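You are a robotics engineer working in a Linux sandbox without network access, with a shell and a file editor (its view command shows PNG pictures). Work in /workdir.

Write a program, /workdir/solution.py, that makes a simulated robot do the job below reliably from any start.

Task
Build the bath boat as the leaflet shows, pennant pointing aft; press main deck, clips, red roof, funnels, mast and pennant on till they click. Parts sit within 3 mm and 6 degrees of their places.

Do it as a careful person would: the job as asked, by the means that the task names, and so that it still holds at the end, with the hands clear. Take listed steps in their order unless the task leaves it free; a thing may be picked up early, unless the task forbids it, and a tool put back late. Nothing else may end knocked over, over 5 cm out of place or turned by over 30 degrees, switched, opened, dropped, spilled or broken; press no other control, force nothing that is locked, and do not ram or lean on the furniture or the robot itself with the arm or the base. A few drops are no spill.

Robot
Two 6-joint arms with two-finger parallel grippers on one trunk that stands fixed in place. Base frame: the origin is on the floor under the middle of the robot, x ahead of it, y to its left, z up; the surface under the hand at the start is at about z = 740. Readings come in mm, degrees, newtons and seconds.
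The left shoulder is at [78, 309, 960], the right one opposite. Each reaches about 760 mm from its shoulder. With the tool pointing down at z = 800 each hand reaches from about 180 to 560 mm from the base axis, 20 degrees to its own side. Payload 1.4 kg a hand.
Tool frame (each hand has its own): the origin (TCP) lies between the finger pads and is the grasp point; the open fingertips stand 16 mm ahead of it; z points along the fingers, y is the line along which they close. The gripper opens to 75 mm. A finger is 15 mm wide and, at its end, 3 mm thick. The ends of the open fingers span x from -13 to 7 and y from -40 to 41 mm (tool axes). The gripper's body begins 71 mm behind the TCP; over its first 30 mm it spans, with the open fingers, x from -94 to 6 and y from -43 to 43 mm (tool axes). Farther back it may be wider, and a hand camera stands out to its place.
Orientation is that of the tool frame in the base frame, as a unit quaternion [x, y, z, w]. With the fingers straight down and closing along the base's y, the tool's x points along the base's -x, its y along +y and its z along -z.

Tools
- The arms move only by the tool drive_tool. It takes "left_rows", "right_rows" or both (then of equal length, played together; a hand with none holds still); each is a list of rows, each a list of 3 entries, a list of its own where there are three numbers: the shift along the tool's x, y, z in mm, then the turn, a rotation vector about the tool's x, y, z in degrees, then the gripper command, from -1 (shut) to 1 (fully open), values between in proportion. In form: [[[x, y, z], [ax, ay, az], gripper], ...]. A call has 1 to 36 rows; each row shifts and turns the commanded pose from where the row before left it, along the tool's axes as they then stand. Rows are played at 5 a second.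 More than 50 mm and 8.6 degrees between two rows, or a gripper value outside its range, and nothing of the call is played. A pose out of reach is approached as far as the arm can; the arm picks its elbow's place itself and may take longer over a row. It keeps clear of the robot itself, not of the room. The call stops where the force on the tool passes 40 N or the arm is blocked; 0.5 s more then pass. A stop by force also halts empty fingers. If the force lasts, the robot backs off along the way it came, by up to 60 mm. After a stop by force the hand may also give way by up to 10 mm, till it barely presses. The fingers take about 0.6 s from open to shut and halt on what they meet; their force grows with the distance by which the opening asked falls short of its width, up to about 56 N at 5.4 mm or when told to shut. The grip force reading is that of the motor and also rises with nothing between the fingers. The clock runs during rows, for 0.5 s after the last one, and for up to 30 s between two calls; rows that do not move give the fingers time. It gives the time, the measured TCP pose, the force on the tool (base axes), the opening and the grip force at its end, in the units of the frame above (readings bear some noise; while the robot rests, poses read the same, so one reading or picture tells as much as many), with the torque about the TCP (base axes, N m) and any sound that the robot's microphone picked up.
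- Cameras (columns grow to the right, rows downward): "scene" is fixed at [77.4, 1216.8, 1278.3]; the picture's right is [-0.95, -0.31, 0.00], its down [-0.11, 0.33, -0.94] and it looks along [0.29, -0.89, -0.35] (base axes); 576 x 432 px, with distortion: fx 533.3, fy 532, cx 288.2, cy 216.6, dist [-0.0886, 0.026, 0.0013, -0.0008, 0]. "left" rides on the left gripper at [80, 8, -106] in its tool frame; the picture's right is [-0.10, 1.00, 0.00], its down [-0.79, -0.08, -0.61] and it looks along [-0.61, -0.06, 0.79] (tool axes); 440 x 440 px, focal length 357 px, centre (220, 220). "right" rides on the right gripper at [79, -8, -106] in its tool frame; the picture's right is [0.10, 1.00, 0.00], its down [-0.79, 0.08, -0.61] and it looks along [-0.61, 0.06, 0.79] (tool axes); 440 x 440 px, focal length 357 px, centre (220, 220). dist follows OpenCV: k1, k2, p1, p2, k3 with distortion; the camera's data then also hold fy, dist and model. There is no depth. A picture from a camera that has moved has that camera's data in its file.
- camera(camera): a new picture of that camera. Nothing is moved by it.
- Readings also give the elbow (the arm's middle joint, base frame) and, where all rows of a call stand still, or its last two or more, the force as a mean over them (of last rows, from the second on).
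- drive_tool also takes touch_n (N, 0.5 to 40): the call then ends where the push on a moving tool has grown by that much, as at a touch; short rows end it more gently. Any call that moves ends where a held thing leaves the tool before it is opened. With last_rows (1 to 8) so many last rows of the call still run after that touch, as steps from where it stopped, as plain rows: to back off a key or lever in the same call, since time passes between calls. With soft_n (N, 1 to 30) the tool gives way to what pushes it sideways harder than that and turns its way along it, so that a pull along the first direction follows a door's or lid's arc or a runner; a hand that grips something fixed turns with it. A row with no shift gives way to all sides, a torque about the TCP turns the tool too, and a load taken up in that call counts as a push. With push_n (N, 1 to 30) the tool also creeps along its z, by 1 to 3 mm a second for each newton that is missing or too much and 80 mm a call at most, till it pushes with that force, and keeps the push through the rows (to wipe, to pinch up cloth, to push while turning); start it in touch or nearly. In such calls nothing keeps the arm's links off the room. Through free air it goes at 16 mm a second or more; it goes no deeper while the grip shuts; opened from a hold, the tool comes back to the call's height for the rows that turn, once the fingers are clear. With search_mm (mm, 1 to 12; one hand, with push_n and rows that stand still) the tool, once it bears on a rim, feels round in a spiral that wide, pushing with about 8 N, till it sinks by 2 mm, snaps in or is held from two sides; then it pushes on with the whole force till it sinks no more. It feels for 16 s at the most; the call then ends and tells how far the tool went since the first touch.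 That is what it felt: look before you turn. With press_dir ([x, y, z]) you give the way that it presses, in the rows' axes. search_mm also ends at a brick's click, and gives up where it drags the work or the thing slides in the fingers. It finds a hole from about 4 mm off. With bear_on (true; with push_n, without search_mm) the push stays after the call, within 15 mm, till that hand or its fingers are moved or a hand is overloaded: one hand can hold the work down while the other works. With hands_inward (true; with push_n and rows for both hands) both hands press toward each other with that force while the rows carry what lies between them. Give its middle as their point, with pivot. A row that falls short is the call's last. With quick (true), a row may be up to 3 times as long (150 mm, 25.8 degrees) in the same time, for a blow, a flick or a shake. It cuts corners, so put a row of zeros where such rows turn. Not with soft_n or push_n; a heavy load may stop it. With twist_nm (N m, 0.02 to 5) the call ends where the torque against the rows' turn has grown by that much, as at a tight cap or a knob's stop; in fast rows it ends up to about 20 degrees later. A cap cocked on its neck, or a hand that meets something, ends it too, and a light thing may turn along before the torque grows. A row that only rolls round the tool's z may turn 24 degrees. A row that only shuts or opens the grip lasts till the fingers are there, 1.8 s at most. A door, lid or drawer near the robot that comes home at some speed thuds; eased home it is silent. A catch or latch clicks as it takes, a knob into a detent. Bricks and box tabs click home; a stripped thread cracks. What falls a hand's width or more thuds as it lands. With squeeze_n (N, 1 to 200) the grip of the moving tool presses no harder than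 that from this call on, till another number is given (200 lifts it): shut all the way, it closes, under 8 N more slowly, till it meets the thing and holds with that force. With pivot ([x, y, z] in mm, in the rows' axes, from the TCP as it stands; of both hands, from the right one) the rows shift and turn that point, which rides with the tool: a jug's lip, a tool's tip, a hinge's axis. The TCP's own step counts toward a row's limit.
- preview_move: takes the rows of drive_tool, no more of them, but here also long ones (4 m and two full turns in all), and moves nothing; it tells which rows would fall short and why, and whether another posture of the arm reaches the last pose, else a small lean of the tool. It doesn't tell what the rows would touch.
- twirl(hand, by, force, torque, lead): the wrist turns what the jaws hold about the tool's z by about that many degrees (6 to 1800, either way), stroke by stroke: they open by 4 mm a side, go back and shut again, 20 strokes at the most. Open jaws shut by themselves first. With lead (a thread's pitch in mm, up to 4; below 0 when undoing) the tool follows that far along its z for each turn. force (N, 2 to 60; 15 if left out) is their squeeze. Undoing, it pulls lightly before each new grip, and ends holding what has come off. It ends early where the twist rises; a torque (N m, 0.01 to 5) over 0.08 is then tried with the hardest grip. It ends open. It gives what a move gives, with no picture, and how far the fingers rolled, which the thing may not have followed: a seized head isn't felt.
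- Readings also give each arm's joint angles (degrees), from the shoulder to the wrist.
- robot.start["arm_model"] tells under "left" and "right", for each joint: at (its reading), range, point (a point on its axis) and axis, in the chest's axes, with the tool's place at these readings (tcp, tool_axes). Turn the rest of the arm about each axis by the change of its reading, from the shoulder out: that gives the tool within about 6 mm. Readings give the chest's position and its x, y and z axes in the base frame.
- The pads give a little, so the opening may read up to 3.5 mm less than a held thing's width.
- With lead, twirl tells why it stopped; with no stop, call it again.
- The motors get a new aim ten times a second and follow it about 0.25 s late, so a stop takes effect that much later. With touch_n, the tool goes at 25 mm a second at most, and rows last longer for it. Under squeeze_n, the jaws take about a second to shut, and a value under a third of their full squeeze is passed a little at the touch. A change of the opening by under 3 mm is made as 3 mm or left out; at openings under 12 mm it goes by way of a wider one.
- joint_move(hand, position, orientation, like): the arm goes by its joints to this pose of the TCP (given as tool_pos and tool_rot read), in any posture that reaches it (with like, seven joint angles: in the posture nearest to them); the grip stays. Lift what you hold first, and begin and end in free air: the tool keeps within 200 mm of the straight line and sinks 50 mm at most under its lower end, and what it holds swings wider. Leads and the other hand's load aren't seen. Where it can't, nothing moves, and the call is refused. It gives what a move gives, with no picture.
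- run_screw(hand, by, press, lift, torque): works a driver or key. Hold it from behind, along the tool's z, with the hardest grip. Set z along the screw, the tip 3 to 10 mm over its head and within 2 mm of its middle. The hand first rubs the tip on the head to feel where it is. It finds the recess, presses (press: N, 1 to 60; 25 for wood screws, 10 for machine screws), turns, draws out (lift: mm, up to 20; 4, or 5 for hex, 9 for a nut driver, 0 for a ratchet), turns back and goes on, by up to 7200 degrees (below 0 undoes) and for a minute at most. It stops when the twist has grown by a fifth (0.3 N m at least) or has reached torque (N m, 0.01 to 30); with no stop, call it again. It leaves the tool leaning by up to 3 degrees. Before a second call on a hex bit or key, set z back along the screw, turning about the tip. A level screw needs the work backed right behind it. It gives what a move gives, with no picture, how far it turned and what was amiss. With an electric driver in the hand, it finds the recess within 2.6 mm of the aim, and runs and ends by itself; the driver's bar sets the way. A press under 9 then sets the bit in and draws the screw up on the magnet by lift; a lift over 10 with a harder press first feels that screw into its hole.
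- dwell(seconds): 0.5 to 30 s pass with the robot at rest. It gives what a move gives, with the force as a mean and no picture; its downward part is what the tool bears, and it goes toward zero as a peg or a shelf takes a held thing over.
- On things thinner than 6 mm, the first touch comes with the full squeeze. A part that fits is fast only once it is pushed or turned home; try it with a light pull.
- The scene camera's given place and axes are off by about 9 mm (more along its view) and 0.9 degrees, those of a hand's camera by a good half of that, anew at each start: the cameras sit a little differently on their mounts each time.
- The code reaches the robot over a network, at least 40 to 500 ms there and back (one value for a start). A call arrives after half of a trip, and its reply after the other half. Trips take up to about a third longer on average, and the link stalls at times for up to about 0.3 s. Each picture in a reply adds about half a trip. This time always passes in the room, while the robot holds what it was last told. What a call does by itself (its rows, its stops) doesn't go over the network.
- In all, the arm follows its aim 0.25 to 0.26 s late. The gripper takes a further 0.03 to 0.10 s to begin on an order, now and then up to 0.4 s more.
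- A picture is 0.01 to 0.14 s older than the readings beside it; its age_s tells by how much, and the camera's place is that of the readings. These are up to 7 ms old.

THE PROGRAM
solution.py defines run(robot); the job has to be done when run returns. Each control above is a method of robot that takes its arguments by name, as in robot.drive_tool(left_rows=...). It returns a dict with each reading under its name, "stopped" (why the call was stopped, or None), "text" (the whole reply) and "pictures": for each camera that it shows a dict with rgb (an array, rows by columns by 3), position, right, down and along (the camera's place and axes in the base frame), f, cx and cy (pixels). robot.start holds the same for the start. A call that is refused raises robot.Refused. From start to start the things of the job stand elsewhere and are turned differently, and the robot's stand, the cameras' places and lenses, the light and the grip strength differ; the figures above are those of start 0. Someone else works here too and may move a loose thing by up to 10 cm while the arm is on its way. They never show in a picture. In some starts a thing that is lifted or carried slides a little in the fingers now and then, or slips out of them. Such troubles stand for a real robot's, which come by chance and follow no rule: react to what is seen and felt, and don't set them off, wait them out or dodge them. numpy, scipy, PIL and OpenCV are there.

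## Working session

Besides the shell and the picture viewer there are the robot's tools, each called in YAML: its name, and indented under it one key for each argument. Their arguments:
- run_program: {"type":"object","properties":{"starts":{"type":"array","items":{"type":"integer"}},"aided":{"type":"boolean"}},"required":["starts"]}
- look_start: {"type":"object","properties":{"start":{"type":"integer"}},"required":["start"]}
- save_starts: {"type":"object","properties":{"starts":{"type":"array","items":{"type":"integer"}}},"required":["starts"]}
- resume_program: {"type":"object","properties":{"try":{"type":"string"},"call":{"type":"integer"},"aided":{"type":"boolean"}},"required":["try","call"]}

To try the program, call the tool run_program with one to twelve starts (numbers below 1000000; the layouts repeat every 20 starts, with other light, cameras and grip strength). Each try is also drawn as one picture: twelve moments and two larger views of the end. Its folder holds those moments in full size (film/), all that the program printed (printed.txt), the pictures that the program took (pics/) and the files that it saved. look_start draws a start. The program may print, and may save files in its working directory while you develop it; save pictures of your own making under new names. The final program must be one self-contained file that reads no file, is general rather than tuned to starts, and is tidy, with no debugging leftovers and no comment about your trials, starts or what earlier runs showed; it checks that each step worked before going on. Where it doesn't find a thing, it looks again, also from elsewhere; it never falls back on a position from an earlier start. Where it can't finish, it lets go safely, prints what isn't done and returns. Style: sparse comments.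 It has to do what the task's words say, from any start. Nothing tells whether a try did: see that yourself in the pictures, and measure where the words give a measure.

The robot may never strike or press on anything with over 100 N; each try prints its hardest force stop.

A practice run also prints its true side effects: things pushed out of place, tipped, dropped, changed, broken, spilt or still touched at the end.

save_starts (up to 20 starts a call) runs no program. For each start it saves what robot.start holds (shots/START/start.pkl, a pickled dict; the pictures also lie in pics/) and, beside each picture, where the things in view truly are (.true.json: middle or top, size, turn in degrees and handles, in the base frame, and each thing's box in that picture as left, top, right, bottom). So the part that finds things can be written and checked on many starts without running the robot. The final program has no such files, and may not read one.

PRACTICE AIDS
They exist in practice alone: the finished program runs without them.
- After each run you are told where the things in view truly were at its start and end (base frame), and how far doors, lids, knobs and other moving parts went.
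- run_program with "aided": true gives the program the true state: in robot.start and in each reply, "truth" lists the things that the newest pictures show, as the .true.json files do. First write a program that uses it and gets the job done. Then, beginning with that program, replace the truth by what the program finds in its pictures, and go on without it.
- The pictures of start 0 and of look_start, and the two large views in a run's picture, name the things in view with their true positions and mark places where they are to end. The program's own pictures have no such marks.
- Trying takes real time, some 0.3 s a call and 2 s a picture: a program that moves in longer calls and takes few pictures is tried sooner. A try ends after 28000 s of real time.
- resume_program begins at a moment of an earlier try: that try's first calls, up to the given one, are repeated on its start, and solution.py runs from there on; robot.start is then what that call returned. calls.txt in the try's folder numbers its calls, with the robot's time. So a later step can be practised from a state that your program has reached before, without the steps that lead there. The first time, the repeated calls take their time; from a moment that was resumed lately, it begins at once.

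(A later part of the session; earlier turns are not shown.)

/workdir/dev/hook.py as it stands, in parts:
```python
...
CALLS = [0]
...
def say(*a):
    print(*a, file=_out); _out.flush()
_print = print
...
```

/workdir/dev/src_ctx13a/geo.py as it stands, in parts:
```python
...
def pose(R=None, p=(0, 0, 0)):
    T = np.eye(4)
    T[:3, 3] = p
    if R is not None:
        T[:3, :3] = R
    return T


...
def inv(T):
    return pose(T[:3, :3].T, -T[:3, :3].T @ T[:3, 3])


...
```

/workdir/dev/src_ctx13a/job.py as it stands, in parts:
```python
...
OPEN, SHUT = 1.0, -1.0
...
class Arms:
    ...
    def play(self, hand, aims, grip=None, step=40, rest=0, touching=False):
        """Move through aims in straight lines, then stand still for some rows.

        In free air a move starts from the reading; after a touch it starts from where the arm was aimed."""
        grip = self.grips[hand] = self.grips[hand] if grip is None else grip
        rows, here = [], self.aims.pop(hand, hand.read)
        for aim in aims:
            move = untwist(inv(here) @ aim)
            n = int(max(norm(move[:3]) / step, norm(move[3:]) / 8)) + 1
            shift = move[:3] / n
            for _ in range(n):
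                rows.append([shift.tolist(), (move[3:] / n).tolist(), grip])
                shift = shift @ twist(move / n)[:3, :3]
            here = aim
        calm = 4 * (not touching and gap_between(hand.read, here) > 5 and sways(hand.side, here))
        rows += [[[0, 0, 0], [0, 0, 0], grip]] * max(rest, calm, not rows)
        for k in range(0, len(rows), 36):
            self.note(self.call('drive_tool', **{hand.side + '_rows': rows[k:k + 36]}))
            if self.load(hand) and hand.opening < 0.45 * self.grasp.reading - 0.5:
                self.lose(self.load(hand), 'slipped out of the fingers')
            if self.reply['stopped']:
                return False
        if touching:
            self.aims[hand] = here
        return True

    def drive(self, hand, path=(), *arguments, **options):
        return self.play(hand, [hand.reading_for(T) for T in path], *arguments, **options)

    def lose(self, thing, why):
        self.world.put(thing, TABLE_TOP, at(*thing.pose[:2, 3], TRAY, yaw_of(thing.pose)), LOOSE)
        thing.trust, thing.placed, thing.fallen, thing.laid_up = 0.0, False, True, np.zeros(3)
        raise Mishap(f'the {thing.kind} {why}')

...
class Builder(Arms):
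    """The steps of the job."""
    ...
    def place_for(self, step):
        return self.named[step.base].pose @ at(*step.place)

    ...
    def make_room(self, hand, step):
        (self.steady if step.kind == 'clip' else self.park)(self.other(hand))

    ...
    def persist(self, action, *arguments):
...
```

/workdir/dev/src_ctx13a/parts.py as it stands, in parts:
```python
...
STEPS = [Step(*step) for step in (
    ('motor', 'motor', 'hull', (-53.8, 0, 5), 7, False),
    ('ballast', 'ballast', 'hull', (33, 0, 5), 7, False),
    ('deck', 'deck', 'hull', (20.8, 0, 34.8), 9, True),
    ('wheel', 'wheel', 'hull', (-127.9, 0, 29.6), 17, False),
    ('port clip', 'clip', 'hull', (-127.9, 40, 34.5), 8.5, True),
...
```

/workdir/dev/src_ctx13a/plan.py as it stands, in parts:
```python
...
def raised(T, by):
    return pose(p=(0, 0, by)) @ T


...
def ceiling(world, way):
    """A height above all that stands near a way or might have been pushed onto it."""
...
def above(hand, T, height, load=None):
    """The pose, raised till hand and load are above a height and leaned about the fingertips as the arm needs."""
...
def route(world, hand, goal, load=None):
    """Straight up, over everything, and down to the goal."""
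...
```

View /tmp/m.png

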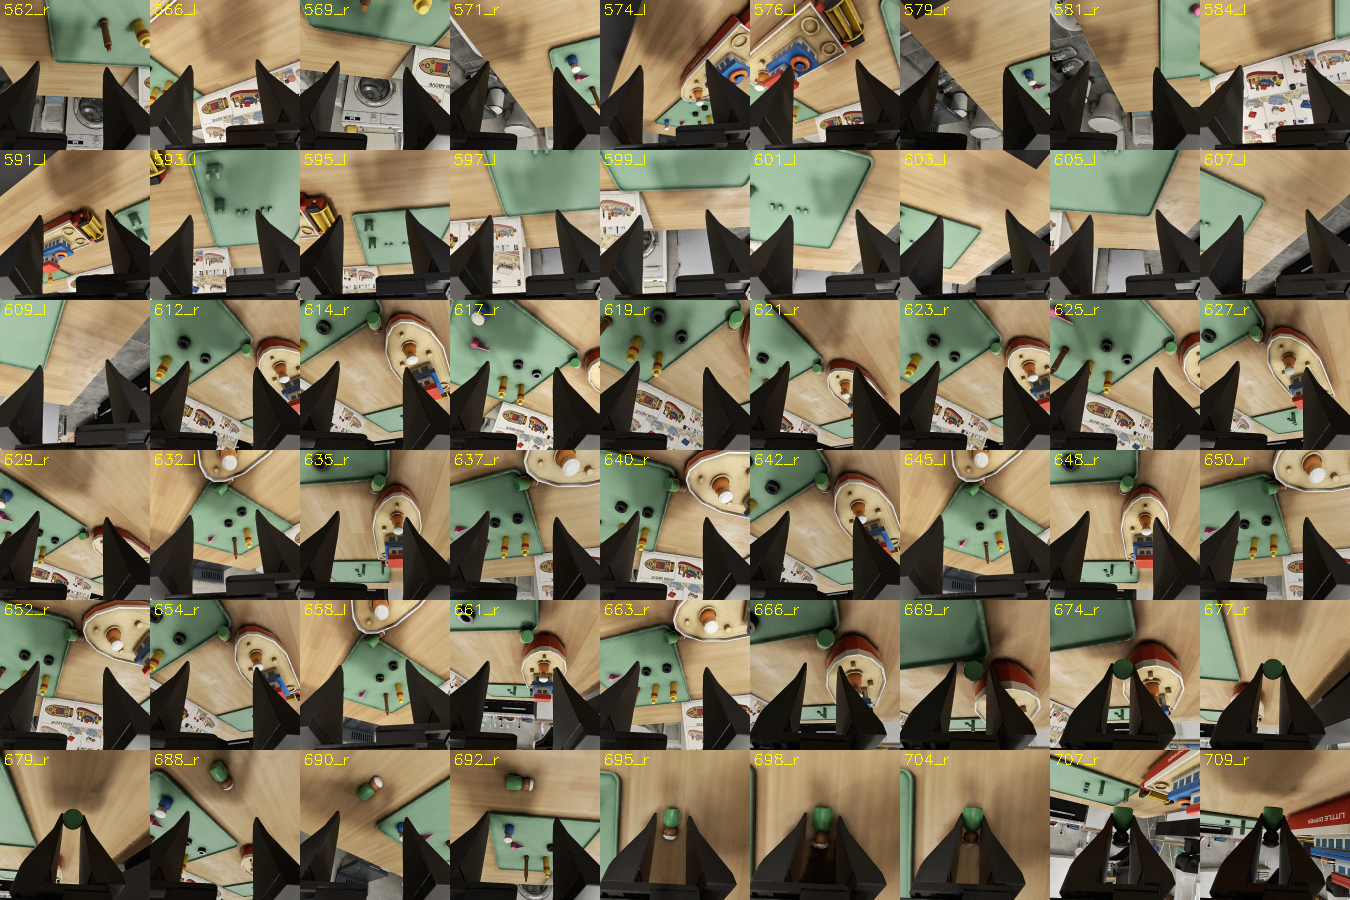

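```bash
cd /workdir; cat dev/exp_drop.py; cat dev/hook.py; cat dev/mk.py; grep -h "slipped\|Trouble" runs/04[1-3]*/debug.txt | cut -c1-110 | head -70
```

```text
DROP = ['motor', 'ballast', 'deck', 'cabin', 'sun deck', 'wheelhouse', 'roof']
_insert = Builder.insert
def insert(self, thing, step):
    if step.name in DROP:
        DROP.remove(step.name)
        rng = np.random.default_rng(int(abs(self.robot.start['left_tool_pos'][0]) * 10) + len(DROP) + SEED)
        hand = thing.parent
        self.make_room(hand, step)
        T = raised(self.place_for(step), step.depth + 35) @ inv(thing.local)
        path = route(self.world, hand, above(hand, T, ceiling(self.world, [T]), thing), thing)
        k = int(rng.integers(1, len(path)))
        self.drive(hand, path[:k], step=35)
        self.drive(hand, path[k:k + 2], OPEN, step=35, rest=2)
        say('   dropped at', thing.pose[:3, 3], k, len(path))
        self.lose(thing, 'was dropped on purpose')
    return _insert(self, thing, step)
Builder.insert = insert
SEED = 0

# ---- debug hooks (dev only)
import pickle, time as _time, traceback, os, sys, zlib
np.set_printoptions(precision=1, suppress=True, linewidth=200, sign=' ')
LOG = []; PUSH = []; NOTES = []
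CALLS = [0]
_out = open('debug.txt', 'w')
def say(*a):
    print(*a, file=_out); _out.flush()
_print = print
def print(*a, **k):
    if 'file' in k: return _print(*a, **k)
    NOTES.append('%d %s' % (CALLS[0], ' '.join(map(str, a)))); say('!!!!!', CALLS[0], *a)
def _rel(b, hand):
    t = b.load(hand)
    st = getattr(b, 'dbg_step', None)
    if t and st and t.kind == st[1] and st[2] in b.named:
        T = inv(b.named[st[2]].pose @ at(*st[3])) @ t.pose
        if norm(T[:3, 3]) < 60:
            return 'rel %s' % np.r_[T[:3, 3], Rotation.from_matrix(T[:3, :3]).as_euler('zyx', degrees=True)[::-1]]
    return ''
TRUTH = []
class _Robot:
    def __init__(s, r): s.r = r; s.start = r.start; s.Refused = r.Refused
    def __getattr__(s, k):
        f = getattr(s.r, k)
        def g(**kw):
            CALLS[0] += 1
            r = f(**kw)
            if r.get('truth') and k == 'camera': TRUTH.append((CALLS[0], r['truth']))
            if CALLS[0] == 3: say(list(r))
            if k == 'camera' and r.get('heard'): say(CALLS[0], 'heard at picture', r['heard'])
            if r.get('heard') and 'snap' not in r['heard']: NOTES.append('%d heard %s' % (CALLS[0], r['heard'][:60]))
            return r
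        return g
_play, _look, _pic = Arms.play, Arms.look, Arms.picture
def play(self, hand, aims, grip=None, *a, **kw):
    p0 = hand.pose
    try:
        return _play(self, hand, aims, grip, *a, **kw)
    finally:
        r = self.reply; s = hand.side
        if hand in self.aims: PUSH.append((s, self.aims[hand], hand.read, r.get(s + '_mean force', r[s + '_contact_force']), r[s + '_wrist_torque'], CALLS[0]))
        say('%4d  %s d%s e%s F%s o%.1f %s %s %s %s' % (CALLS[0], s[0], (hand.pose[:3, 3] - p0[:3, 3]), (hand.read[:3, 3] - aims[-1][:3, 3]) if aims else '', np.array(r.get(s + '_mean force', r[s + '_contact_force'])).round().astype(int), r[s + '_opening'],
          'T' if kw.get('touching') else '', _rel(self, hand), 'stopped:' + r['stopped'][:150] if r['stopped'] else '', {k: v for k, v in r.items() if not k.startswith(('left', 'right', 'chest', 'text', 'time_s', 'stopped', 'pictures', 'truth')) or 'reach' in k} or ''))
        if r['stopped']: NOTES.append('%d stop %s' % (CALLS[0], r['stopped'][:70]))
_log = open('log.pkl', 'wb')
def flush():
    if LOG and LOG[-1]: pickle.dump(LOG[-1], _log); _log.flush(); LOG[-1] = None
def picture(self, hand):
    p = _pic(self, hand); flush()
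    LOG.append(dict(call=CALLS[0], side=hand.side, rgb=cv2.imencode('.png', p)[1], before=zlib.compress(pickle.dumps(self.world), 1)))
    return p
def look(self, hand, suspects=()):
    t0 = _time.process_time(); load = self.load(hand); l0 = load.local if load else None; w = self.world; n0 = len(LOG)
    lost = {t for t in w.things if not t.trust}; old = {t: t.pose for t in w.known()}
    v = _look(self, hand, suspects)
    LOG[-1].update(things={t.key: (t.kind, t.pose) for t in w.known()}, C=hand.pose @ hand.mount, mount=hand.mount, opening=hand.opening, seen={t.key: f.score for t, f in v.seen.items()}, missed=[t.key for t in v.missed],
                   step=getattr(self, 'dbg_step', None) and tuple(self.dbg_step), read=hand.read, held=[t.key for t in w.things if t.parent is hand], warmth=np.median(hand.warmth), suspects=[t.key for t in suspects])
    slip = untwist(inv(at(*FINGERTIP)) @ load.local @ inv(l0) @ at(*FINGERTIP)) if load and load.parent is hand else None
    moved = ['%s%s' % (t.key, (t.pose - old[t])[:3, 3]) for t in v.seen if t in old and t.parent is TABLE_TOP and norm((t.pose - old[t])[:3, 3]) > 8]
    found = [t.key for t in lost if t.trust]; st = getattr(self, 'dbg_step', None)
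    own = ['own%s' % untwist(inv(at(*st[3])) @ t.local) for t in suspects if t.placed and st]
    say('%4d LOOK#%d%s %s %s MISS%s %s %s %s %s %s %.1fs' % (CALLS[0], len(LOG) - 1, '+' * (len(LOG) - n0 - 1), hand.side[0], ' '.join('%s:%d' % (t.key.split()[0][:5], f.score * 100) for t, f in v.seen.items()), [t.key for t in v.missed],
        'slip%s' % slip if slip is not None and norm(slip) > 0.8 else '', _rel(self, hand), 'FOUND%s' % found if found else '', 'MOVED%s' % moved if moved else '', ' '.join(own), _time.process_time() - t0))
    if slip is not None and norm(slip) > 3: NOTES.append('%d slip %s %s' % (CALLS[0], load.kind, slip))
    if moved and CALLS[0] > 45: NOTES.append('%d moved %s' % (CALLS[0], moved))
    return v
Arms.play, Arms.look, Arms.picture = play, look, picture
_fit = Builder.fit_part
def fit_part(self, step, *a, **kw):
    if step[0] == STOP_AT: raise KeyboardInterrupt
    self.dbg_step = step
    pickle.dump({k: v for k, v in self.__dict__.items() if k != 'robot' and k != 'reply'} | {'reply': {k: v for k, v in self.reply.items() if k != 'pictures'}}, open('ck_%d.pkl' % CALLS[0], 'wb'))
    say('=====', step[0], 'call', CALLS[0], 't', self.reply['time_s'])
    r = _fit(self, step, *a, **kw)
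    if step[0] in self.named:
        e = untwist(inv(at(*step[3])) @ self.named[step[0]].local)
        say('   PLACED', step[0], e, 'click', self.clicked, 'hull', self.world.hull.pose[:3, 3], round(yaw_of(self.world.hull.pose), 1))
        if norm(e[:3]) > 2.4: NOTES.append('%d off %s %s' % (CALLS[0], step[0], e))
    return r
Builder.fit_part = fit_part
_plan = cheapest
Thing.sighted = True; Builder.flaws = []; Thing.fallen = False; Thing.laid_up = np.zeros(3); Builder.tried = []; Builder.troubles = 0; Grasp.stopover = False
def cheapest(world, thing, *a, **kw):
    t0 = _time.process_time(); g = _plan(world, thing, *a, **kw)
    if g: say('   grasp', thing.key, g.hand.side, 'yaw', round(yaw_of((thing.pose @ g.hold)[:3, :3] @ DOWN)), 'pitch', round(np.degrees(np.arcsin(-(thing.pose @ g.hold)[2, 0]))), '->', round(np.degrees(np.arcsin(-(g.goal @ g.hold)[2, 0]))), 'spin', g.spin, 'at', apply(g.hold, FINGERTIP), 'cost %.1f' % g.cost, 'thing', thing.pose[:3, 3], round(yaw_of(thing.pose), 1), 'down', -thing.pose[2, :3], *(('goal', g.goal[:3, 3], -g.goal[2, :3]) if tilt_of(thing.pose) > 45 else ()), '%.1fs' % (_time.process_time() - t0))
    else: say('   grasp NONE', thing.key, thing.pose[:3, 3], -thing.pose[2, :3])
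    return g
_verdict = verdict
def verdict(views, thing, spot):
    t0 = _time.process_time(); e, T = _verdict(views, thing, spot)
    say('   VERDICT', thing.key, len(views), 'views %.2f' % e, *((apply(T, thing.shape.centre), 'down', -T[2, :3], 'z', T[:3, 2]) if e else ()), '%.0fs' % (_time.process_time() - t0))
    return e, T
def run(robot):
    b = Builder.__new__(Builder) if RESUME else Builder(_Robot(robot)); b.robot = _Robot(robot); t0 = _time.time()
    try:
        if RESUME:
            b.__dict__.update(pickle.load(open(RESUME, 'rb'))); CALLS[0] = int(RESUME.split('_')[-1][:-4])
            b.note(robot.start if 'left_tool_rot' in robot.start else b.reply)
            experiment(b) if 'experiment' in globals() else b.assemble()
        else:
            b.build()
    except KeyboardInterrupt:
        pass
    except Exception:
        print(traceback.format_exc()[-700:])
    flush(); pickle.dump(PUSH, open('push.pkl', 'wb')); pickle.dump(TRUTH, open('truth.pkl', 'wb'))
    _print('\n'.join(n[:140] if 'File' not in n else n for n in (NOTES if len(NOTES) < 15 else NOTES[:7] + ['...'] + NOTES[-7:]))); _print('named', len(b.named), 'calls', CALLS[0], 'looks', len(LOG), 'real %.0f' % (_time.time() - t0), 'cpu %.0f' % _time.process_time())
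"""mk.py [final] [stop=name] [resume=path] [exp=file] : builds ../solution.py"""
import sys,re
a=dict(x.split('=',1) if '=' in x else (x,1) for x in sys.argv[1:])
mods=['geo','vis','parts','kin','world','plan','job']
out=''
for m in mods:
    s=open(f'/workdir/src/{m}.py').read()
    s=re.sub(r'^from (%s) import \*\n'%'|'.join(mods),'',s,flags=re.M).strip('\n')
    out+=s+'\n\n\n'
out=out.rstrip('\n')+'\n'
if 'final' not in a:
    out+=f"\nSTOP_AT={a.get('stop')!r}\nRESUME={a.get('resume')!r}\nSAVE_WORLD={'save' in a}\n"+open('/workdir/dev/hook.py').read()
    out+='''
import sys as _sys, types as _types
_m = _types.ModuleType('solmod'); _m.__dict__.update(globals()); _sys.modules['solmod'] = _m
for _c in [v for v in list(globals().values()) if isinstance(v, type) and v.__module__ == Builder.__module__]: _c.__module__ = 'solmod'
Frame.__reduce__ = lambda s: 'TABLE_TOP'
Thing.__getstate__ = lambda s: {k: v for k, v in s.__dict__.items() if k != 'shape'}
Thing.__setstate__ = lambda s, d: s.__dict__.update(d, shape=SHAPES[d['kind']])
'''
    if 'exp' in a: out+=open(a['exp']).read()
open('/workdir/solution.py','w').write(out)
compile(out,'solution.py','exec')
!!!!! 57 Trouble: the motor was dropped on purpose
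!!!!! 79 Trouble: the left arm does not get to its goal
!!!!! 135 Trouble: the left arm does not get to its goal
!!!!! 191 Trouble: the left arm does not get to its goal
!!!!! 247 Trouble: the left arm does not get to its goal
!!!!! 303 Trouble: the left arm does not get to its goal
!!!!! 359 Trouble: the left arm does not get to its goal
!!!!! 58 Trouble: the motor was dropped on purpose
!!!!! 98 Trouble: the ballast was dropped on purpose
!!!!! 162 Trouble: the deck was dropped on purpose
!!!!! 331 Trouble: the cabin was dropped on purpose
!!!!! 373 Trouble: the sun deck was dropped on purpose
!!!!! 414 Trouble: the fingers missed the life ring
!!!!! 456 Trouble: the wheelhouse was dropped on purpose
!!!!! 521 Trouble: the roof was dropped on purpose
!!!!! 56 Trouble: the motor was dropped on purpose
!!!!! 63 Trouble: the motor is not where it was
!!!!! 79 Trouble: the motor is not where it was
!!!!! 85 Trouble: the motor is not where it was
!!!!! 91 Trouble: the motor is not where it was
!!!!! 99 Trouble: the motor is not where it was
!!!!! 105 Trouble: the motor is not where it was
!!!!! 57 Trouble: the motor was dropped on purpose
!!!!! 84 Trouble: the motor is not where it was
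!!!!! 90 Trouble: the motor is not where it was
!!!!! 96 Trouble: the motor is not where it was
!!!!! 158 Trouble: the ballast was dropped on purpose
!!!!! 223 Trouble: the deck was dropped on purpose
!!!!! 377 Trouble: the cabin was dropped on purpose
!!!!! 413 Trouble: the left arm does not get to its goal
!!!!! 469 Trouble: the left arm does not get to its goal
!!!!! 525 Trouble: the left arm does not get to its goal
!!!!! 581 Trouble: the left arm does not get to its goal
!!!!! 637 Trouble: the left arm does not get to its goal
!!!!! 693 Trouble: the left arm does not get to its goal
!!!!! 55 Trouble: the motor was dropped on purpose
!!!!! 129 Trouble: the ballast was dropped on purpose
!!!!! 184 Trouble: the deck was dropped on purpose
!!!!! 342 Trouble: the cabin was dropped on purpose
!!!!! 423 Trouble: the sun deck was dropped on purpose
!!!!! 429 Trouble: there is no way to grip the sun deck
!!!!! 433 Trouble: there is no way to grip the sun deck
!!!!! 437 Trouble: there is no way to grip the sun deck
!!!!! 441 Trouble: there is no way to grip the sun deck
!!!!! 445 Trouble: there is no way to grip the sun deck
!!!!! 449 Trouble: there is no way to grip the sun deck
!!!!! 55 Trouble: the motor was dropped on purpose
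!!!!! 93 Trouble: the motor is not where it was
!!!!! 105 Trouble: the motor is not where it was
!!!!! 117 Trouble: the motor is not where it was
!!!!! 188 Trouble: the fingers missed the motor
!!!!! 251 Trouble: there is no way to grip the ballast
!!!!! 289 Trouble: the ballast is not where it was
!!!!! 327 Trouble: the ballast is not where it was
!!!!! 362 Trouble: the ballast is not where it was
!!!!! 407 Trouble: the ballast is not where it was
!!!!! 454 Trouble: the fingers missed the ballast
!!!!! 468 Trouble: the ballast was dropped on purpose
!!!!! 56 Trouble: the motor was dropped on purpose
!!!!! 77 Trouble: the left hand is held up
!!!!! 84 Trouble: the left hand is held up
!!!!! 90 Trouble: the left hand is held up
!!!!! 96 Trouble: the left hand is held up
!!!!! 103 Trouble: the left hand is held up
!!!!! 109 Trouble: the left hand is held up
!!!!! 115 Trouble: the left hand is held up
!!!!! 121 Trouble: the left hand is held up
!!!!! 127 Trouble: the left hand is held up
!!!!! 133 Trouble: the left hand is held up
!!!!! 139 Trouble: the left hand is held up
```

```bash
cd /workdir; for f in $(grep -l "slipped out" runs/*/printed.txt runs/*/debug.txt 2>/dev/null | sed 's,/[a-z]*.txt,,' | sort -u); do echo "$f: $(cat $f/printed.txt | grep -h 'Trouble\|built\|Not done' | sed 's/Trouble: the //; s/ out of the fingers//' | cut -c1-50 | head -6 | tr '\n' '|')"; if [ -f $f/debug.txt ]; then grep -B4 "slipped out" $f/debug.txt | grep -v LOOK | cut -c1-100 | tail -3; fi; done
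```

```text
runs/016_start0: 
 567  r d[ 1.9  0.7  0.4] e[ 0.7  0.1  0.4] F[-3  0  1] o28.4    
 568  r d[-0.3 -0.4 -0.5] e F[ 0  0  1] o12.8    
!!!!! 568 the funnel slipped out of the fingers
runs/016_start2: 
 375  r d[-0.7 -0.7 -1.2] e[ 0.2 -0.7 -0.7] F[ 3  1  0] o25.2    {'stops so far': '2, the hardest at
 376  r d[-0.1  0.1 -0.4] e F[ 1  0  1] o11.0    {'stops so far': '2, the hardest at 47 N'}
!!!!! 376 the orange sailor slipped out of the fingers
runs/016_start4: 
 246  r d[  0.6   1.2 -24.7] e[-0.5  0.4 -0.2] F[-6  0  0] o25.8    
 248  r d[-0.1 -0.2  0. ] e F[ 1  0  0] o10.7    
!!!!! 248 the blue sailor slipped out of the fingers
runs/027_start11: 106 deck slipped|768 fingers missed the crown|802 The boat is built.|
 104  l d[-3.5 -0.8 27.9] e[-3.2 -0.6 -1.8] F[ 1  0 -3] o67.4    
 106  l d[-14.6 -69.4  39.7] e[228.9 264.8  -5.8] F[-3  0  0] o0.0   stopped:stopped in row 6 (left 
!!!!! 106 Trouble: the deck slipped out of the fingers
runs/030_start21: 104 deck slipped|657 The boat is built.|
 103  l d[-0.1 -0.5 -0.2] e F[ 1  0  2] o67.3    
 104  l d[-0.7  0.5 28.1] e[-0.5  0.1 -1.8] F[-5 -1 -1] o0.0   stopped:stopped in row 3 (left hand):
!!!!! 104 Trouble: the deck slipped out of the fingers
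runs/034_start44: 107 deck slipped|721 The boat is built.|
 106  l d[ 0.2  0.3  0.3] e F[ 0  0  2] o67.4    
 107  l d[-2.6 -2.3 26.5] e[-2.5 -2.2 -3.4] F[ 4  1 -1] o0.0   stopped:stopped in row 3 (left hand):
!!!!! 107 Trouble: the deck slipped out of the fingers
runs/034_start49: 267 cabin slipped|389 cabin does not go in|500 cabin does not go in|620 cabin does not go in|743 cabin does not go in|863 cabin does not go in|
 265  l d[-0.2  0.1 28.3] e[-0.2  0.  -1.8] F[ 2  0 -2] o48.0    
 267  l d[  4.6 -75.8  35.1] e[140.8 324.  -18.8] F[ 1  0  0] o0.0   stopped:stopped in row 4 (left 
!!!!! 267 Trouble: the cabin slipped out of the fingers
runs/035_start49: 
 264  l d[-2.   0.3 27.9] e[-2.   0.3 -2.1] F[ 4  1 -2] o48.0    
 266  l d[ 10.3 -86.8  36.9] e[144.2 313.3 -18.3] F[-2  0 -1] o0.0   stopped:stopped in row 4 (left 
!!!!! 266 the cabin slipped out of the fingers
runs/044_start57: 85 ballast slipped|650 crown is not where it was|682 The boat is built.|
  83  l d[-0.7 -0.6 28.6] e[-1.  -0.6 -1.6] F[ 1  0 -3] o61.2    
  85  l d[ 22.3 -58.5  37.9] e[  88.6  375.5    3.3] F[ 0  1  0] o0.0   stopped:stopped in row 5 (le
!!!!! 85 Trouble: the ballast slipped out of the fingers
runs/044_start58: 111 deck slipped|216 deck is not to be seen|319 deck is not to be seen|422 deck is not to be seen|475 hull is not where it was|481 hull is not where it was|
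 109  l d[-5.  -0.5 25.5] e[-4.7 -0.4 -4.2] F[ 4  1 -2] o67.2    
 111  l d[-15.2 -61.9  44.8] e[256.8 284.6  -2.8] F[ 2  1  0] o0.0   stopped:stopped in row 5 (left 
!!!!! 111 Trouble: the deck slipped out of the fingers
runs/046_start66: 109 fingers missed the deck|369 Trouble: there is no way to grip the roof|371 Trouble: there is no way to grip the roof|373 Trouble: there is no way to grip the roof|420 orange sailor slipped|733 The boat is built.|
 418  r d[ 1.2 -0.1 28. ] e[ 1.7 -0.4 -1.5] F[ 4  0 -2] o21.1    
 420  r d[-3.2 14.2 87.3] e[  70.5 -187.8   -1.4] F[ 2  1 -1] o0.0   stopped:stopped in row 4 (right
!!!!! 420 Trouble: the orange sailor slipped out of the fingers
runs/047_start70: 266 cabin slipped|720 The boat is built.|
 264  l d[-2.1  1.9 28.1] e[-2.2  1.1 -2.4] F[ 0  0 -2] o47.9    
 266  l d[ -21.6 -213.7   35.6] e[122.  175.3 -23.4] F[ 1  0 -1] o0.0   stopped:stopped in row 9 (le
!!!!! 266 Trouble: the cabin slipped out of the fingers
runs/047_start72: 106 deck slipped|698 The boat is built.|
 104  l d[-0.9 -1.  27.2] e[-0.6 -1.  -2.3] F[-1  0 -2] o67.3    
 106  l d[ -44.4 -134.4   37.9] e[215.4 202.1  -8.7] F[ 2  0 -1] o0.0   stopped:stopped in row 7 (le
!!!!! 106 Trouble: the deck slipped out of the fingers
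runs/053_start94: ballast slipped|The boat is built.|
runs/062_start108: orange sailor slipped|green sailor is not to be seen|Trouble: there is no way to grip the green sailor|Trouble: there is no way to grip the green sailor|Trouble: there is no way to grip the green sailor|Trouble: there is no way to grip the green sailor|
```

```bash
cd /workdir; cat > dev/exp_drop2.py <<'E'

SEED = 1
_rng = []
_insert = Builder.insert
DONE = set()
def insert(self, thing, step):
    if not _rng: _rng.append(np.random.default_rng(int(abs(self.robot.start['left_tool_pos'][0]) * 10) + SEED))
    rng = _rng[0]
    if step.name not in DONE:
        DONE.add(step.name)
        if rng.random() < (0.45 if step.kind in ('motor', 'ballast', 'deck', 'cabin', 'sun deck', 'wheelhouse', 'roof', 'wheel') else 0.25):
            hand = thing.parent
            self.make_room(hand, step)
            T = raised(self.place_for(step), step.depth + 35) @ inv(thing.local)
            path = route(self.world, hand, above(hand, T, ceiling(self.world, [T]), thing), thing)
            k = int(rng.integers(1, min(len(path), 8) if rng.random() < 0.8 else len(path)))
            self.drive(hand, path[:k], step=35)
            self.drive(hand, path[k:k + 2], OPEN, step=35, rest=2)
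            say('   dropped at', thing.pose[:3, 3], k, len(path))
            self.lose(thing, 'slipped (test)')
    return _insert(self, thing, step)
Builder.insert = insert
def assemble(self):
    out = []
    for step in STEPS:
        if step.name in self.named or step.base not in self.named or step.kind == 'clip' and 'wheel' not in self.named: continue
        n, c = len(NOTES), CALLS[0]
        ok = self.persist(self.fit_part, step)
        tr = [x for x in NOTES[n:] if 'Trouble' in x]
        if tr: out.append('%d %s%s:%s%d' % (c, step.name, '*' * any('slipped' in x for x in tr), 'ok' if ok else 'FAIL', len(tr)))
        if not ok and step.kind in ('motor', 'ballast') : break
        if not ok: self.persist(self.clear_hands)
    stops = [x for x in NOTES if ' stop ' in x]
    NOTES.clear(); _print(' | '.join(out), '| stops', len(stops))
Builder.assemble = assemble
E
python3 dev/mk.py exp=dev/exp_drop2.py
```

```text
(no output)
```

run_program:
  starts: [10,11,12,13,14,15,16,17]

```text
start 10: the program ran to its end; ended at 3202 s after 1690 calls; force stops 0; side effects: none; picture: runs/063_start10/film.png
truly, at the start (base frame, mm): boat hull middle [547.0, 62.0, 762.0], turned -82.0 degrees; ballast weight middle [423.0, 450.0, 755.0], turned -90.0 degrees; clockwork motor middle [423.0, 365.0, 757.0], turned -90.0 degrees; paddle wheel middle [450.0, 272.0, 775.0], turned -90.0 degrees; saloon cabin middle [500.0, 450.0, 760.0], turned -90.0 degrees; sun deck middle [645.0, -170.0, 757.0], turned -90.0 degrees; wheelhouse middle [645.0, -265.0, 758.0], turned -90.0 degrees; life ring middle [570.0, -340.0, 749.0], turned -90.0 degrees; funnel crown middle [495.0, -150.0, 752.0], turned -90.0 degrees; funnel crown middle [495.0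, -210.0, 752.0], turned -90.0 degrees; blue sailor middle [423.0, -330.0, 767.0], turned -90.0 degrees; green sailor middle [423.0, -160.0, 767.0], turned -90.0 degrees; orange sailor middle [423.0, -245.0, 767.0], turned -90.0 degrees; boat deck middle [627.0, 363.0, 755.0], turned -90.0 degrees; axle clip middle [530.0, 385.0, 756.0], turned -90.0 degrees; axle clip middle [530.0, 325.0, 756.0], turned -90.0 degrees
truly, at the end (base frame, mm): boat hull middle [358.0, 44.0, 762.0], turned -90.0 degrees; paddle wheel middle [359.0, 173.0, 770.0], turned -90.0 degrees; saloon cabin middle [358.0, 55.0, 794.0], turned 90.0 degrees; sun deck middle [359.0, 55.0, 816.0], turned -90.0 degrees; wheelhouse middle [359.0, 36.0, 829.0], turned -90.0 degrees; life ring middle [359.0, 77.0, 820.0], turned -90.0 degrees; funnel crown middle [502.0, -142.0, 752.0], turned -69.0 degrees; funnel crown middle [330.0, -10.0, 842.0], turned -88.0 degrees; blue sailor middle [330.0, 120.0, 801.0], turned -91.0 degrees; green sailor middle [387.0, 121.0, 801.0], turned -91.0 degrees; orange sailor middle [358.0, -42.0, 801.0], turned -90.0 degrees; boat deck middle [358.0, 23.0, 785.0], turned -90.0 degrees; axle clip middle [398.0, 172.0, 784.0], turned -89.0 degrees; axle clip middle [560.0, 289.0, 754.0], turned -13.0 degrees; wheelhouse roof middle [359.0, 36.0, 843.0], turned -90.0 degrees; funnel middle [330.0, -10.0, 812.0], turned -93.0 degrees
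34 motor*:ok1 | 91 ballast*:ok1 | 135 deck*:ok1 | 187 wheel*:ok1 | 236 port clip*:ok1 | 302 starboard clip:FAIL7 | 354 cabin*:ok1 | 547 roof*:ok1 | 630 green sailor*:ok1 | 753 port funnel*:FAIL7 | 1651 starboard crown*:ok1 | stops 0

named 18 calls 1690 looks 422 real 4931 cpu 1231

start 11: the program ran to its end; ended at 2119 s after 1092 calls; force stops 1, the hardest at 41 N; side effects: none; picture: runs/063_start11/film.png
truly, at the start (base frame, mm): boat hull middle [512.0, 54.0, 762.0], turned -98.0 degrees; ballast weight middle [407.0, 446.0, 755.0], turned -90.0 degrees; clockwork motor middle [407.0, 361.0, 757.0], turned -90.0 degrees; paddle wheel middle [435.0, 269.0, 775.0], turned -90.0 degrees; saloon cabin middle [484.0, 447.0, 760.0], turned -90.0 degrees; sun deck middle [632.0, -173.0, 757.0], turned -90.0 degrees; wheelhouse middle [632.0, -268.0, 758.0], turned -90.0 degrees; life ring middle [558.0, -343.0, 749.0], turned -90.0 degrees; funnel crown middle [482.0, -154.0, 752.0], turned -90.0 degrees; funnel crown middle [482.0, -214.0, 752.0], turned -90.0 degrees; blue sailor middle [410.0, -334.0, 767.0], turned -90.0 degrees; green sailor middle [410.0, -164.0, 767.0], turned -90.0 degrees; orange sailor middle [410.0, -249.0, 767.0], turned -90.0 degrees; boat deck middle [612.0, 361.0, 755.0], turned -90.0 degrees; axle clip middle [514.0, 382.0, 756.0], turned -90.0 degrees; axle clip middle [515.0, 322.0, 756.0], turned -90.0 degrees
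truly, at the end (base frame, mm): boat hull middle [365.0, 53.0, 762.0], turned -92.0 degrees; paddle wheel middle [370.0, 180.0, 770.0], turned -92.0 degrees; saloon cabin middle [366.0, 64.0, 794.0], turned -92.0 degrees; sun deck middle [367.0, 64.0, 816.0], turned -92.0 degrees; wheelhouse middle [366.0, 44.0, 829.0], turned -92.0 degrees; life ring middle [368.0, 87.0, 820.0], turned -91.0 degrees; funnel crown middle [336.0, -1.0, 842.0], turned -93.0 degrees; funnel crown middle [392.0, -3.0, 842.0], turned -92.0 degrees; blue sailor middle [340.0, 130.0, 801.0], turned -94.0 degrees; green sailor middle [396.0, 128.0, 801.0], turned 31.0 degrees; orange sailor middle [362.0, -33.0, 801.0], turned -92.0 degrees; boat deck middle [365.0, 32.0, 785.0], turned -92.0 degrees; axle clip middle [409.0, 179.0, 784.0], turned -91.0 degrees; axle clip middle [330.0, 182.0, 784.0], turned -92.0 degrees; wheelhouse roof middle [589.0, -185.0, 751.0], turned -24.0 degrees; funnel middle [335.0, 0.0, 812.0], turned -92.0 degrees
98 deck*:ok1 | 378 roof*:FAIL7 | 464 green sailor*:ok5 | 834 blue sailor*:ok1 | 962 starboard funnel*:ok1 | stops 1

named 20 calls 1092 looks 340 real 2690 cpu 490

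start 12: the program ran to its end; ended at 479 s after 238 calls; force stops 0; side effects: bb clip1 is still touched; picture: runs/063_start12/film.png
truly, at the start (base frame, mm): boat hull middle [555.0, 63.0, 762.0], turned -97.0 degrees; ballast weight middle [415.0, 449.0, 755.0], turned -89.0 degrees; clockwork motor middle [416.0, 364.0, 757.0], turned -89.0 degrees; paddle wheel middle [445.0, 272.0, 775.0], turned -89.0 degrees; saloon cabin middle [492.0, 450.0, 760.0], turned -89.0 degrees; sun deck middle [647.0, -167.0, 757.0], turned -89.0 degrees; wheelhouse middle [648.0, -262.0, 758.0], turned -89.0 degrees; life ring middle [575.0, -339.0, 749.0], turned -89.0 degrees; funnel crown middle [497.0, -150.0, 752.0], turned -89.0 degrees; funnel crown middle [498.0, -210.0, 752.0], turned -89.0 degrees; green sailor middle [425.0, -161.0, 767.0], turned -89.0 degrees; orange sailor middle [426.0, -246.0, 767.0], turned -89.0 degrees; boat deck middle [620.0, 366.0, 755.0], turned -89.0 degrees; axle clip middle [523.0, 386.0, 756.0], turned -89.0 degrees; axle clip middle [524.0, 326.0, 756.0], turned -89.0 degrees; wheelhouse roof middle [650.0, -337.0, 751.0], turned -89.0 degrees
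truly, at the end (base frame, mm): boat hull middle [357.0, 52.0, 762.0], turned -89.0 degrees; clockwork motor middle [355.0, 105.0, 757.0], turned -89.0 degrees; paddle wheel middle [354.0, 179.0, 770.0], turned -89.0 degrees; saloon cabin middle [492.0, 450.0, 760.0], turned -89.0 degrees; sun deck middle [647.0, -167.0, 757.0], turned -89.0 degrees; wheelhouse middle [648.0, -262.0, 758.0], turned -89.0 degrees; life ring middle [575.0, -339.0, 749.0], turned -89.0 degrees; funnel crown middle [497.0, -150.0, 752.0], turned -89.0 degrees; blue sailor middle [427.0, -331.0, 767.0], turned -89.0 degrees; green sailor middle [425.0, -161.0, 767.0], turned -89.0 degrees; orange sailor middle [426.0, -246.0, 767.0], turned -89.0 degrees; boat deck middle [296.0, 395.0, 756.0], turned -135.0 degrees; axle clip middle [523.0, 386.0, 756.0], turned -89.0 degrees; axle clip middle [523.0, 325.0, 783.0], turned -89.0 degrees; wheelhouse roof middle [650.0, -337.0, 751.0], turned -89.0 degrees; mast middle [574.0, -274.0, 786.0], turned -89.0 degrees
37 Trouble: the hull is not where it was
71 slip motor [ 0.8  0.  -0.8  0.4  5.6  0. ]
124 Trouble: the deck slipped (test)
126 moved ['deck 3[ 37.6  47.5   4.4]']
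148 Trouble: the hull is not where it was
157 Trouble: the hull is not where it was
165 Trouble: the hull is not where it was
173 Trouble: the hull is not where it was
184 Trouble: the hull is not where it was
193 Trouble: the hull is not where it was
238 _part
    r = _fit(self, step, *a, **kw)
  File "solution.py", line 2011, in fit_part
    self.insert(thing, step)
    ~~~~~~~~~~~^^^^^^^^^^^^^
  File "solution.py", line 2215, in insert
    return _insert(self, thing, step)
  File "solution.py", line 1901, in insert
    self.make_room(hand, step)
    ~~~~~~~~~~~~~~^^^^^^^^^^^^
  File "solution.py", line 1811, in make_room
    (self.steady if step.kind == 'clip' else self.park)(self.other(hand))
    ~~~~~~~~~~~~~~~~~~~~~~~~~~~~~~~~~~~~~~~~~~~~~~~~~~~^^^^^^^^^^^^^^^^^^
  File "solution.py", line 1807, in steady
    self.bear_on(hand, self.named['deck'], (65, 0, 4.3), facing(0, 5), 8)
                       ~~~~~~~~~~^^^^^^^^
KeyError: 'deck'

named 4 calls 238 looks 86 real 713 cpu 163

start 13: the program ran to its end; ended at 1934 s after 994 calls; force stops 0; side effects: none; picture: runs/063_start13/film.png
truly, at the start (base frame, mm): boat hull middle [531.0, 55.0, 762.0], turned -90.0 degrees; ballast weight middle [416.0, 449.0, 755.0], turned -89.0 degrees; clockwork motor middle [418.0, 364.0, 757.0], turned -89.0 degrees; paddle wheel middle [448.0, 272.0, 775.0], turned -89.0 degrees; saloon cabin middle [493.0, 451.0, 760.0], turned -89.0 degrees; sun deck middle [654.0, -165.0, 757.0], turned -89.0 degrees; wheelhouse middle [656.0, -260.0, 758.0], turned -89.0 degrees; life ring middle [583.0, -337.0, 749.0], turned -89.0 degrees; funnel crown middle [503.0, -149.0, 752.0], turned -89.0 degrees; funnel crown middle [505.0, -209.0, 752.0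], turned -89.0 degrees; blue sailor middle [436.0, -331.0, 767.0], turned -88.0 degrees; green sailor middle [432.0, -161.0, 767.0], turned -89.0 degrees; orange sailor middle [434.0, -246.0, 767.0], turned -88.0 degrees; boat deck middle [622.0, 367.0, 755.0], turned -89.0 degrees; axle clip middle [525.0, 386.0, 756.0], turned -89.0 degrees; axle clip middle [526.0, 326.0, 756.0], turned -89.0 degrees
truly, at the end (base frame, mm): boat hull middle [364.0, 52.0, 762.0], turned -89.0 degrees; paddle wheel middle [363.0, 180.0, 770.0], turned -90.0 degrees; saloon cabin middle [363.0, 62.0, 794.0], turned 91.0 degrees; sun deck middle [363.0, 62.0, 816.0], turned -89.0 degrees; wheelhouse middle [363.0, 42.0, 829.0], turned -89.0 degrees; life ring middle [363.0, 84.0, 820.0], turned -58.0 degrees; funnel crown middle [392.0, -2.0, 842.0], turned -88.0 degrees; funnel crown middle [336.0, -3.0, 842.0], turned -88.0 degrees; blue sailor middle [334.0, 128.0, 801.0], turned -88.0 degrees; green sailor middle [391.0, 129.0, 801.0], turned -33.0 degrees; orange sailor middle [365.0, -35.0, 801.0], turned -88.0 degrees; boat deck middle [364.0, 31.0, 785.0], turned -89.0 degrees; axle clip middle [402.0, 180.0, 784.0], turned -89.0 degrees; axle clip middle [504.0, 305.0, 755.0], turned -88.0 degrees; wheelhouse roof middle [363.0, 42.0, 843.0], turned -90.0 degrees; funnel middle [336.0, -3.0, 812.0], turned -88.0 degrees
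34 motor*:ok1 | 285 starboard clip*:FAIL7 | 358 cabin*:ok1 | 511 life ring*:ok1 | 649 green sailor*:ok1 | stops 0

named 20 calls 994 looks 287 real 2990 cpu 773

start 14: the program ran to its end; ended at 1730 s after 942 calls; force stops 0; side effects: none; picture: runs/063_start14/film.png
truly, at the start (base frame, mm): boat hull middle [517.0, 65.0, 762.0], turned -89.0 degrees; ballast weight middle [423.0, 450.0, 755.0], turned -90.0 degrees; clockwork motor middle [423.0, 365.0, 757.0], turned -90.0 degrees; paddle wheel middle [450.0, 272.0, 775.0], turned -90.0 degrees; saloon cabin middle [500.0, 450.0, 760.0], turned -90.0 degrees; sun deck middle [645.0, -170.0, 757.0], turned -90.0 degrees; wheelhouse middle [645.0, -265.0, 758.0], turned -90.0 degrees; life ring middle [570.0, -340.0, 749.0], turned -90.0 degrees; funnel crown middle [495.0, -150.0, 752.0], turned -90.0 degrees; funnel crown middle [495.0, -210.0, 752.0], turned -90.0 degrees; blue sailor middle [423.0, -330.0, 767.0], turned -90.0 degrees; green sailor middle [423.0, -160.0, 767.0], turned -90.0 degrees; orange sailor middle [423.0, -245.0, 767.0], turned -90.0 degrees; boat deck middle [627.0, 363.0, 755.0], turned -90.0 degrees; axle clip middle [530.0, 385.0, 756.0], turned -90.0 degrees; axle clip middle [530.0, 325.0, 756.0], turned -90.0 degrees
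truly, at the end (base frame, mm): boat hull middle [360.0, 44.0, 762.0], turned -89.0 degrees; paddle wheel middle [359.0, 173.0, 770.0], turned -89.0 degrees; saloon cabin middle [361.0, 55.0, 794.0], turned -89.0 degrees; sun deck middle [361.0, 56.0, 816.0], turned -89.0 degrees; wheelhouse middle [362.0, 36.0, 829.0], turned -89.0 degrees; life ring middle [361.0, 77.0, 820.0], turned -89.0 degrees; funnel crown middle [389.0, -10.0, 842.0], turned -88.0 degrees; funnel crown middle [334.0, -11.0, 842.0], turned -89.0 degrees; blue sailor middle [330.0, 120.0, 801.0], turned -89.0 degrees; green sailor middle [387.0, 121.0, 801.0], turned -89.0 degrees; orange sailor middle [363.0, -42.0, 801.0], turned -89.0 degrees; boat deck middle [361.0, 23.0, 785.0], turned -89.0 degrees; axle clip middle [496.0, 119.0, 749.0], turned 89.0 degrees; axle clip middle [398.0, 173.0, 784.0], turned -88.0 degrees; wheelhouse roof middle [362.0, 36.0, 843.0], turned -89.0 degrees; funnel middle [389.0, -10.0, 812.0], turned -88.0 degrees
69 ballast:ok2 | 198 starboard clip*:FAIL7 | 519 wheelhouse*:ok1 | 717 port funnel*:ok1 | stops 0

named 20 calls 942 looks 270 real 2752 cpu 686

start 15: the program ran to its end; ended at 1137 s after 766 calls; force stops 0; side effects: none; picture: runs/063_start15/film.png
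truly, at the start (base frame, mm): boat hull middle [526.0, 52.0, 762.0], turned -93.0 degrees; ballast weight middle [422.0, 447.0, 755.0], turned -90.0 degrees; clockwork motor middle [422.0, 362.0, 757.0], turned -90.0 degrees; paddle wheel middle [449.0, 269.0, 775.0], turned -90.0 degrees; saloon cabin middle [499.0, 447.0, 760.0], turned -90.0 degrees; sun deck middle [644.0, -173.0, 757.0], turned -90.0 degrees; wheelhouse middle [645.0, -268.0, 758.0], turned -90.0 degrees; life ring middle [570.0, -343.0, 749.0], turned -90.0 degrees; funnel crown middle [494.0, -153.0, 752.0], turned -90.0 degrees; funnel crown middle [494.0, -213.0, 752.0], turned -90.0 degrees; blue sailor middle [422.0, -334.0, 767.0], turned -90.0 degrees; green sailor middle [422.0, -164.0, 767.0], turned -90.0 degrees; orange sailor middle [422.0, -249.0, 767.0], turned -90.0 degrees; boat deck middle [626.0, 360.0, 755.0], turned -90.0 degrees; axle clip middle [529.0, 382.0, 756.0], turned -90.0 degrees; axle clip middle [529.0, 322.0, 756.0], turned -90.0 degrees
truly, at the end (base frame, mm): boat hull middle [365.0, 43.0, 762.0], turned -90.0 degrees; paddle wheel middle [364.0, 170.0, 770.0], turned -90.0 degrees; saloon cabin middle [365.0, 54.0, 794.0], turned -90.0 degrees; sun deck middle [365.0, 55.0, 816.0], turned -90.0 degrees; wheelhouse middle [364.0, 36.0, 829.0], turned -90.0 degrees; life ring middle [365.0, 78.0, 820.0], turned -89.0 degrees; funnel crown middle [337.0, -12.0, 842.0], turned -90.0 degrees; funnel crown middle [393.0, -11.0, 842.0], turned -90.0 degrees; blue sailor middle [336.0, 120.0, 801.0], turned -91.0 degrees; green sailor middle [392.0, 120.0, 801.0], turned -89.0 degrees; orange sailor middle [365.0, -43.0, 801.0], turned -90.0 degrees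; boat deck middle [365.0, 22.0, 785.0], turned -90.0 degrees; axle clip middle [404.0, 171.0, 784.0], turned -89.0 degrees; axle clip middle [324.0, 170.0, 784.0], turned -90.0 degrees; wheelhouse roof middle [364.0, 36.0, 843.0], turned -90.0 degrees; funnel middle [337.0, -11.0, 812.0], turned -90.0 degrees
34 motor*:ok2 | 298 sun deck*:ok1 | 529 mast*:ok1 | stops 0

named 21 calls 766 looks 217 real 1743 cpu 283

start 16: the program ran to its end; ended at 2139 s after 1073 calls; force stops 0; side effects: none; picture: runs/063_start16/film.png
truly, at the start (base frame, mm): boat hull middle [518.0, 57.0, 762.0], turned -90.0 degrees; ballast weight middle [405.0, 449.0, 755.0], turned -89.0 degrees; clockwork motor middle [406.0, 364.0, 757.0], turned -89.0 degrees; paddle wheel middle [434.0, 272.0, 775.0], turned -89.0 degrees; saloon cabin middle [482.0, 450.0, 760.0], turned -89.0 degrees; sun deck middle [634.0, -169.0, 757.0], turned -89.0 degrees; wheelhouse middle [635.0, -264.0, 758.0], turned -89.0 degrees; life ring middle [561.0, -339.0, 749.0], turned -89.0 degrees; funnel crown middle [484.0, -150.0, 752.0], turned -89.0 degrees; funnel crown middle [484.0, -210.0, 752.0], turned -89.0 degrees; blue sailor middle [413.0, -331.0, 767.0], turned -89.0 degrees; green sailor middle [412.0, -161.0, 767.0], turned -89.0 degrees; orange sailor middle [412.0, -246.0, 767.0], turned -89.0 degrees; boat deck middle [610.0, 365.0, 755.0], turned -89.0 degrees; axle clip middle [513.0, 385.0, 756.0], turned -89.0 degrees; axle clip middle [513.0, 325.0, 756.0], turned -89.0 degrees
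truly, at the end (base frame, mm): boat hull middle [357.0, 54.0, 762.0], turned -89.0 degrees; paddle wheel middle [356.0, 181.0, 770.0], turned -90.0 degrees; saloon cabin middle [357.0, 64.0, 794.0], turned -89.0 degrees; sun deck middle [357.0, 64.0, 816.0], turned -89.0 degrees; wheelhouse middle [358.0, 45.0, 829.0], turned -89.0 degrees; life ring middle [357.0, 86.0, 820.0], turned -89.0 degrees; funnel crown middle [385.0, -1.0, 842.0], turned -88.0 degrees; funnel crown middle [330.0, -1.0, 842.0], turned -90.0 degrees; blue sailor middle [328.0, 130.0, 801.0], turned -90.0 degrees; green sailor middle [384.0, 130.0, 801.0], turned -89.0 degrees; orange sailor middle [358.0, -33.0, 801.0], turned -90.0 degrees; boat deck middle [357.0, 33.0, 785.0], turned -89.0 degrees; axle clip middle [395.0, 182.0, 784.0], turned -89.0 degrees; axle clip middle [315.0, 181.0, 784.0], turned -90.0 degrees; wheelhouse roof middle [358.0, 45.0, 843.0], turned -180.0 degrees; funnel middle [386.0, 0.0, 812.0], turned -90.0 degrees
105 deck*:ok2 | 207 port clip*:ok1 | 347 cabin*:ok1 | 498 sun deck*:ok1 | 620 roof*:ok1 | 880 port funnel*:ok1 | stops 0

named 21 calls 1073 looks 306 real 3180 cpu 716

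start 17: the program ran to its end; ended at 2187 s after 994 calls; force stops 0; side effects: none; picture: runs/063_start17/film.png
truly, at the start (base frame, mm): boat hull middle [561.0, 54.0, 762.0], turned -83.0 degrees; ballast weight middle [423.0, 450.0, 755.0], turned -90.0 degrees; clockwork motor middle [423.0, 365.0, 757.0], turned -90.0 degrees; paddle wheel middle [450.0, 272.0, 775.0], turned -90.0 degrees; saloon cabin middle [500.0, 450.0, 760.0], turned -90.0 degrees; sun deck middle [645.0, -170.0, 757.0], turned -90.0 degrees; wheelhouse middle [645.0, -265.0, 758.0], turned -90.0 degrees; life ring middle [570.0, -340.0, 749.0], turned -90.0 degrees; funnel crown middle [495.0, -150.0, 752.0], turned -90.0 degrees; funnel crown middle [495.0, -210.0, 752.0], turned -90.0 degrees; blue sailor middle [423.0, -330.0, 767.0], turned -90.0 degrees; green sailor middle [423.0, -160.0, 767.0], turned -90.0 degrees; orange sailor middle [423.0, -245.0, 767.0], turned -90.0 degrees; boat deck middle [627.0, 363.0, 755.0], turned -90.0 degrees; axle clip middle [530.0, 385.0, 756.0], turned -90.0 degrees; axle clip middle [530.0, 325.0, 756.0], turned -90.0 degrees
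truly, at the end (base frame, mm): boat hull middle [360.0, 46.0, 762.0], turned -90.0 degrees; paddle wheel middle [358.0, 174.0, 770.0], turned -90.0 degrees; saloon cabin middle [360.0, 57.0, 794.0], turned -90.0 degrees; sun deck middle [361.0, 57.0, 816.0], turned -90.0 degrees; wheelhouse middle [361.0, 38.0, 829.0], turned -90.0 degrees; life ring middle [361.0, 80.0, 820.0], turned -55.0 degrees; funnel crown middle [388.0, -8.0, 842.0], turned -90.0 degrees; funnel crown middle [332.0, -8.0, 842.0], turned -90.0 degrees; blue sailor middle [331.0, 123.0, 801.0], turned -90.0 degrees; green sailor middle [388.0, 122.0, 801.0], turned -90.0 degrees; orange sailor middle [360.0, -40.0, 801.0], turned -89.0 degrees; boat deck middle [360.0, 25.0, 785.0], turned -90.0 degrees; axle clip middle [533.0, 52.0, 749.0], turned -7.0 degrees; axle clip middle [399.0, 174.0, 784.0], turned -89.0 degrees; wheelhouse roof middle [594.0, -340.0, 751.0], turned -89.0 degrees; funnel middle [332.0, -8.0, 812.0], turned -90.0 degrees
129 wheel*:ok1 | 175 port clip*:ok1 | 242 starboard clip:FAIL7 | 379 cabin*:ok1 | 495 sun deck*:ok1 | 552 life ring*:ok1 | 628 roof*:FAIL7 | 800 port funnel*:ok1 | 889 pennant*:ok1 | stops 0

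named 19 calls 994 looks 300 real 3492 cpu 1048
```

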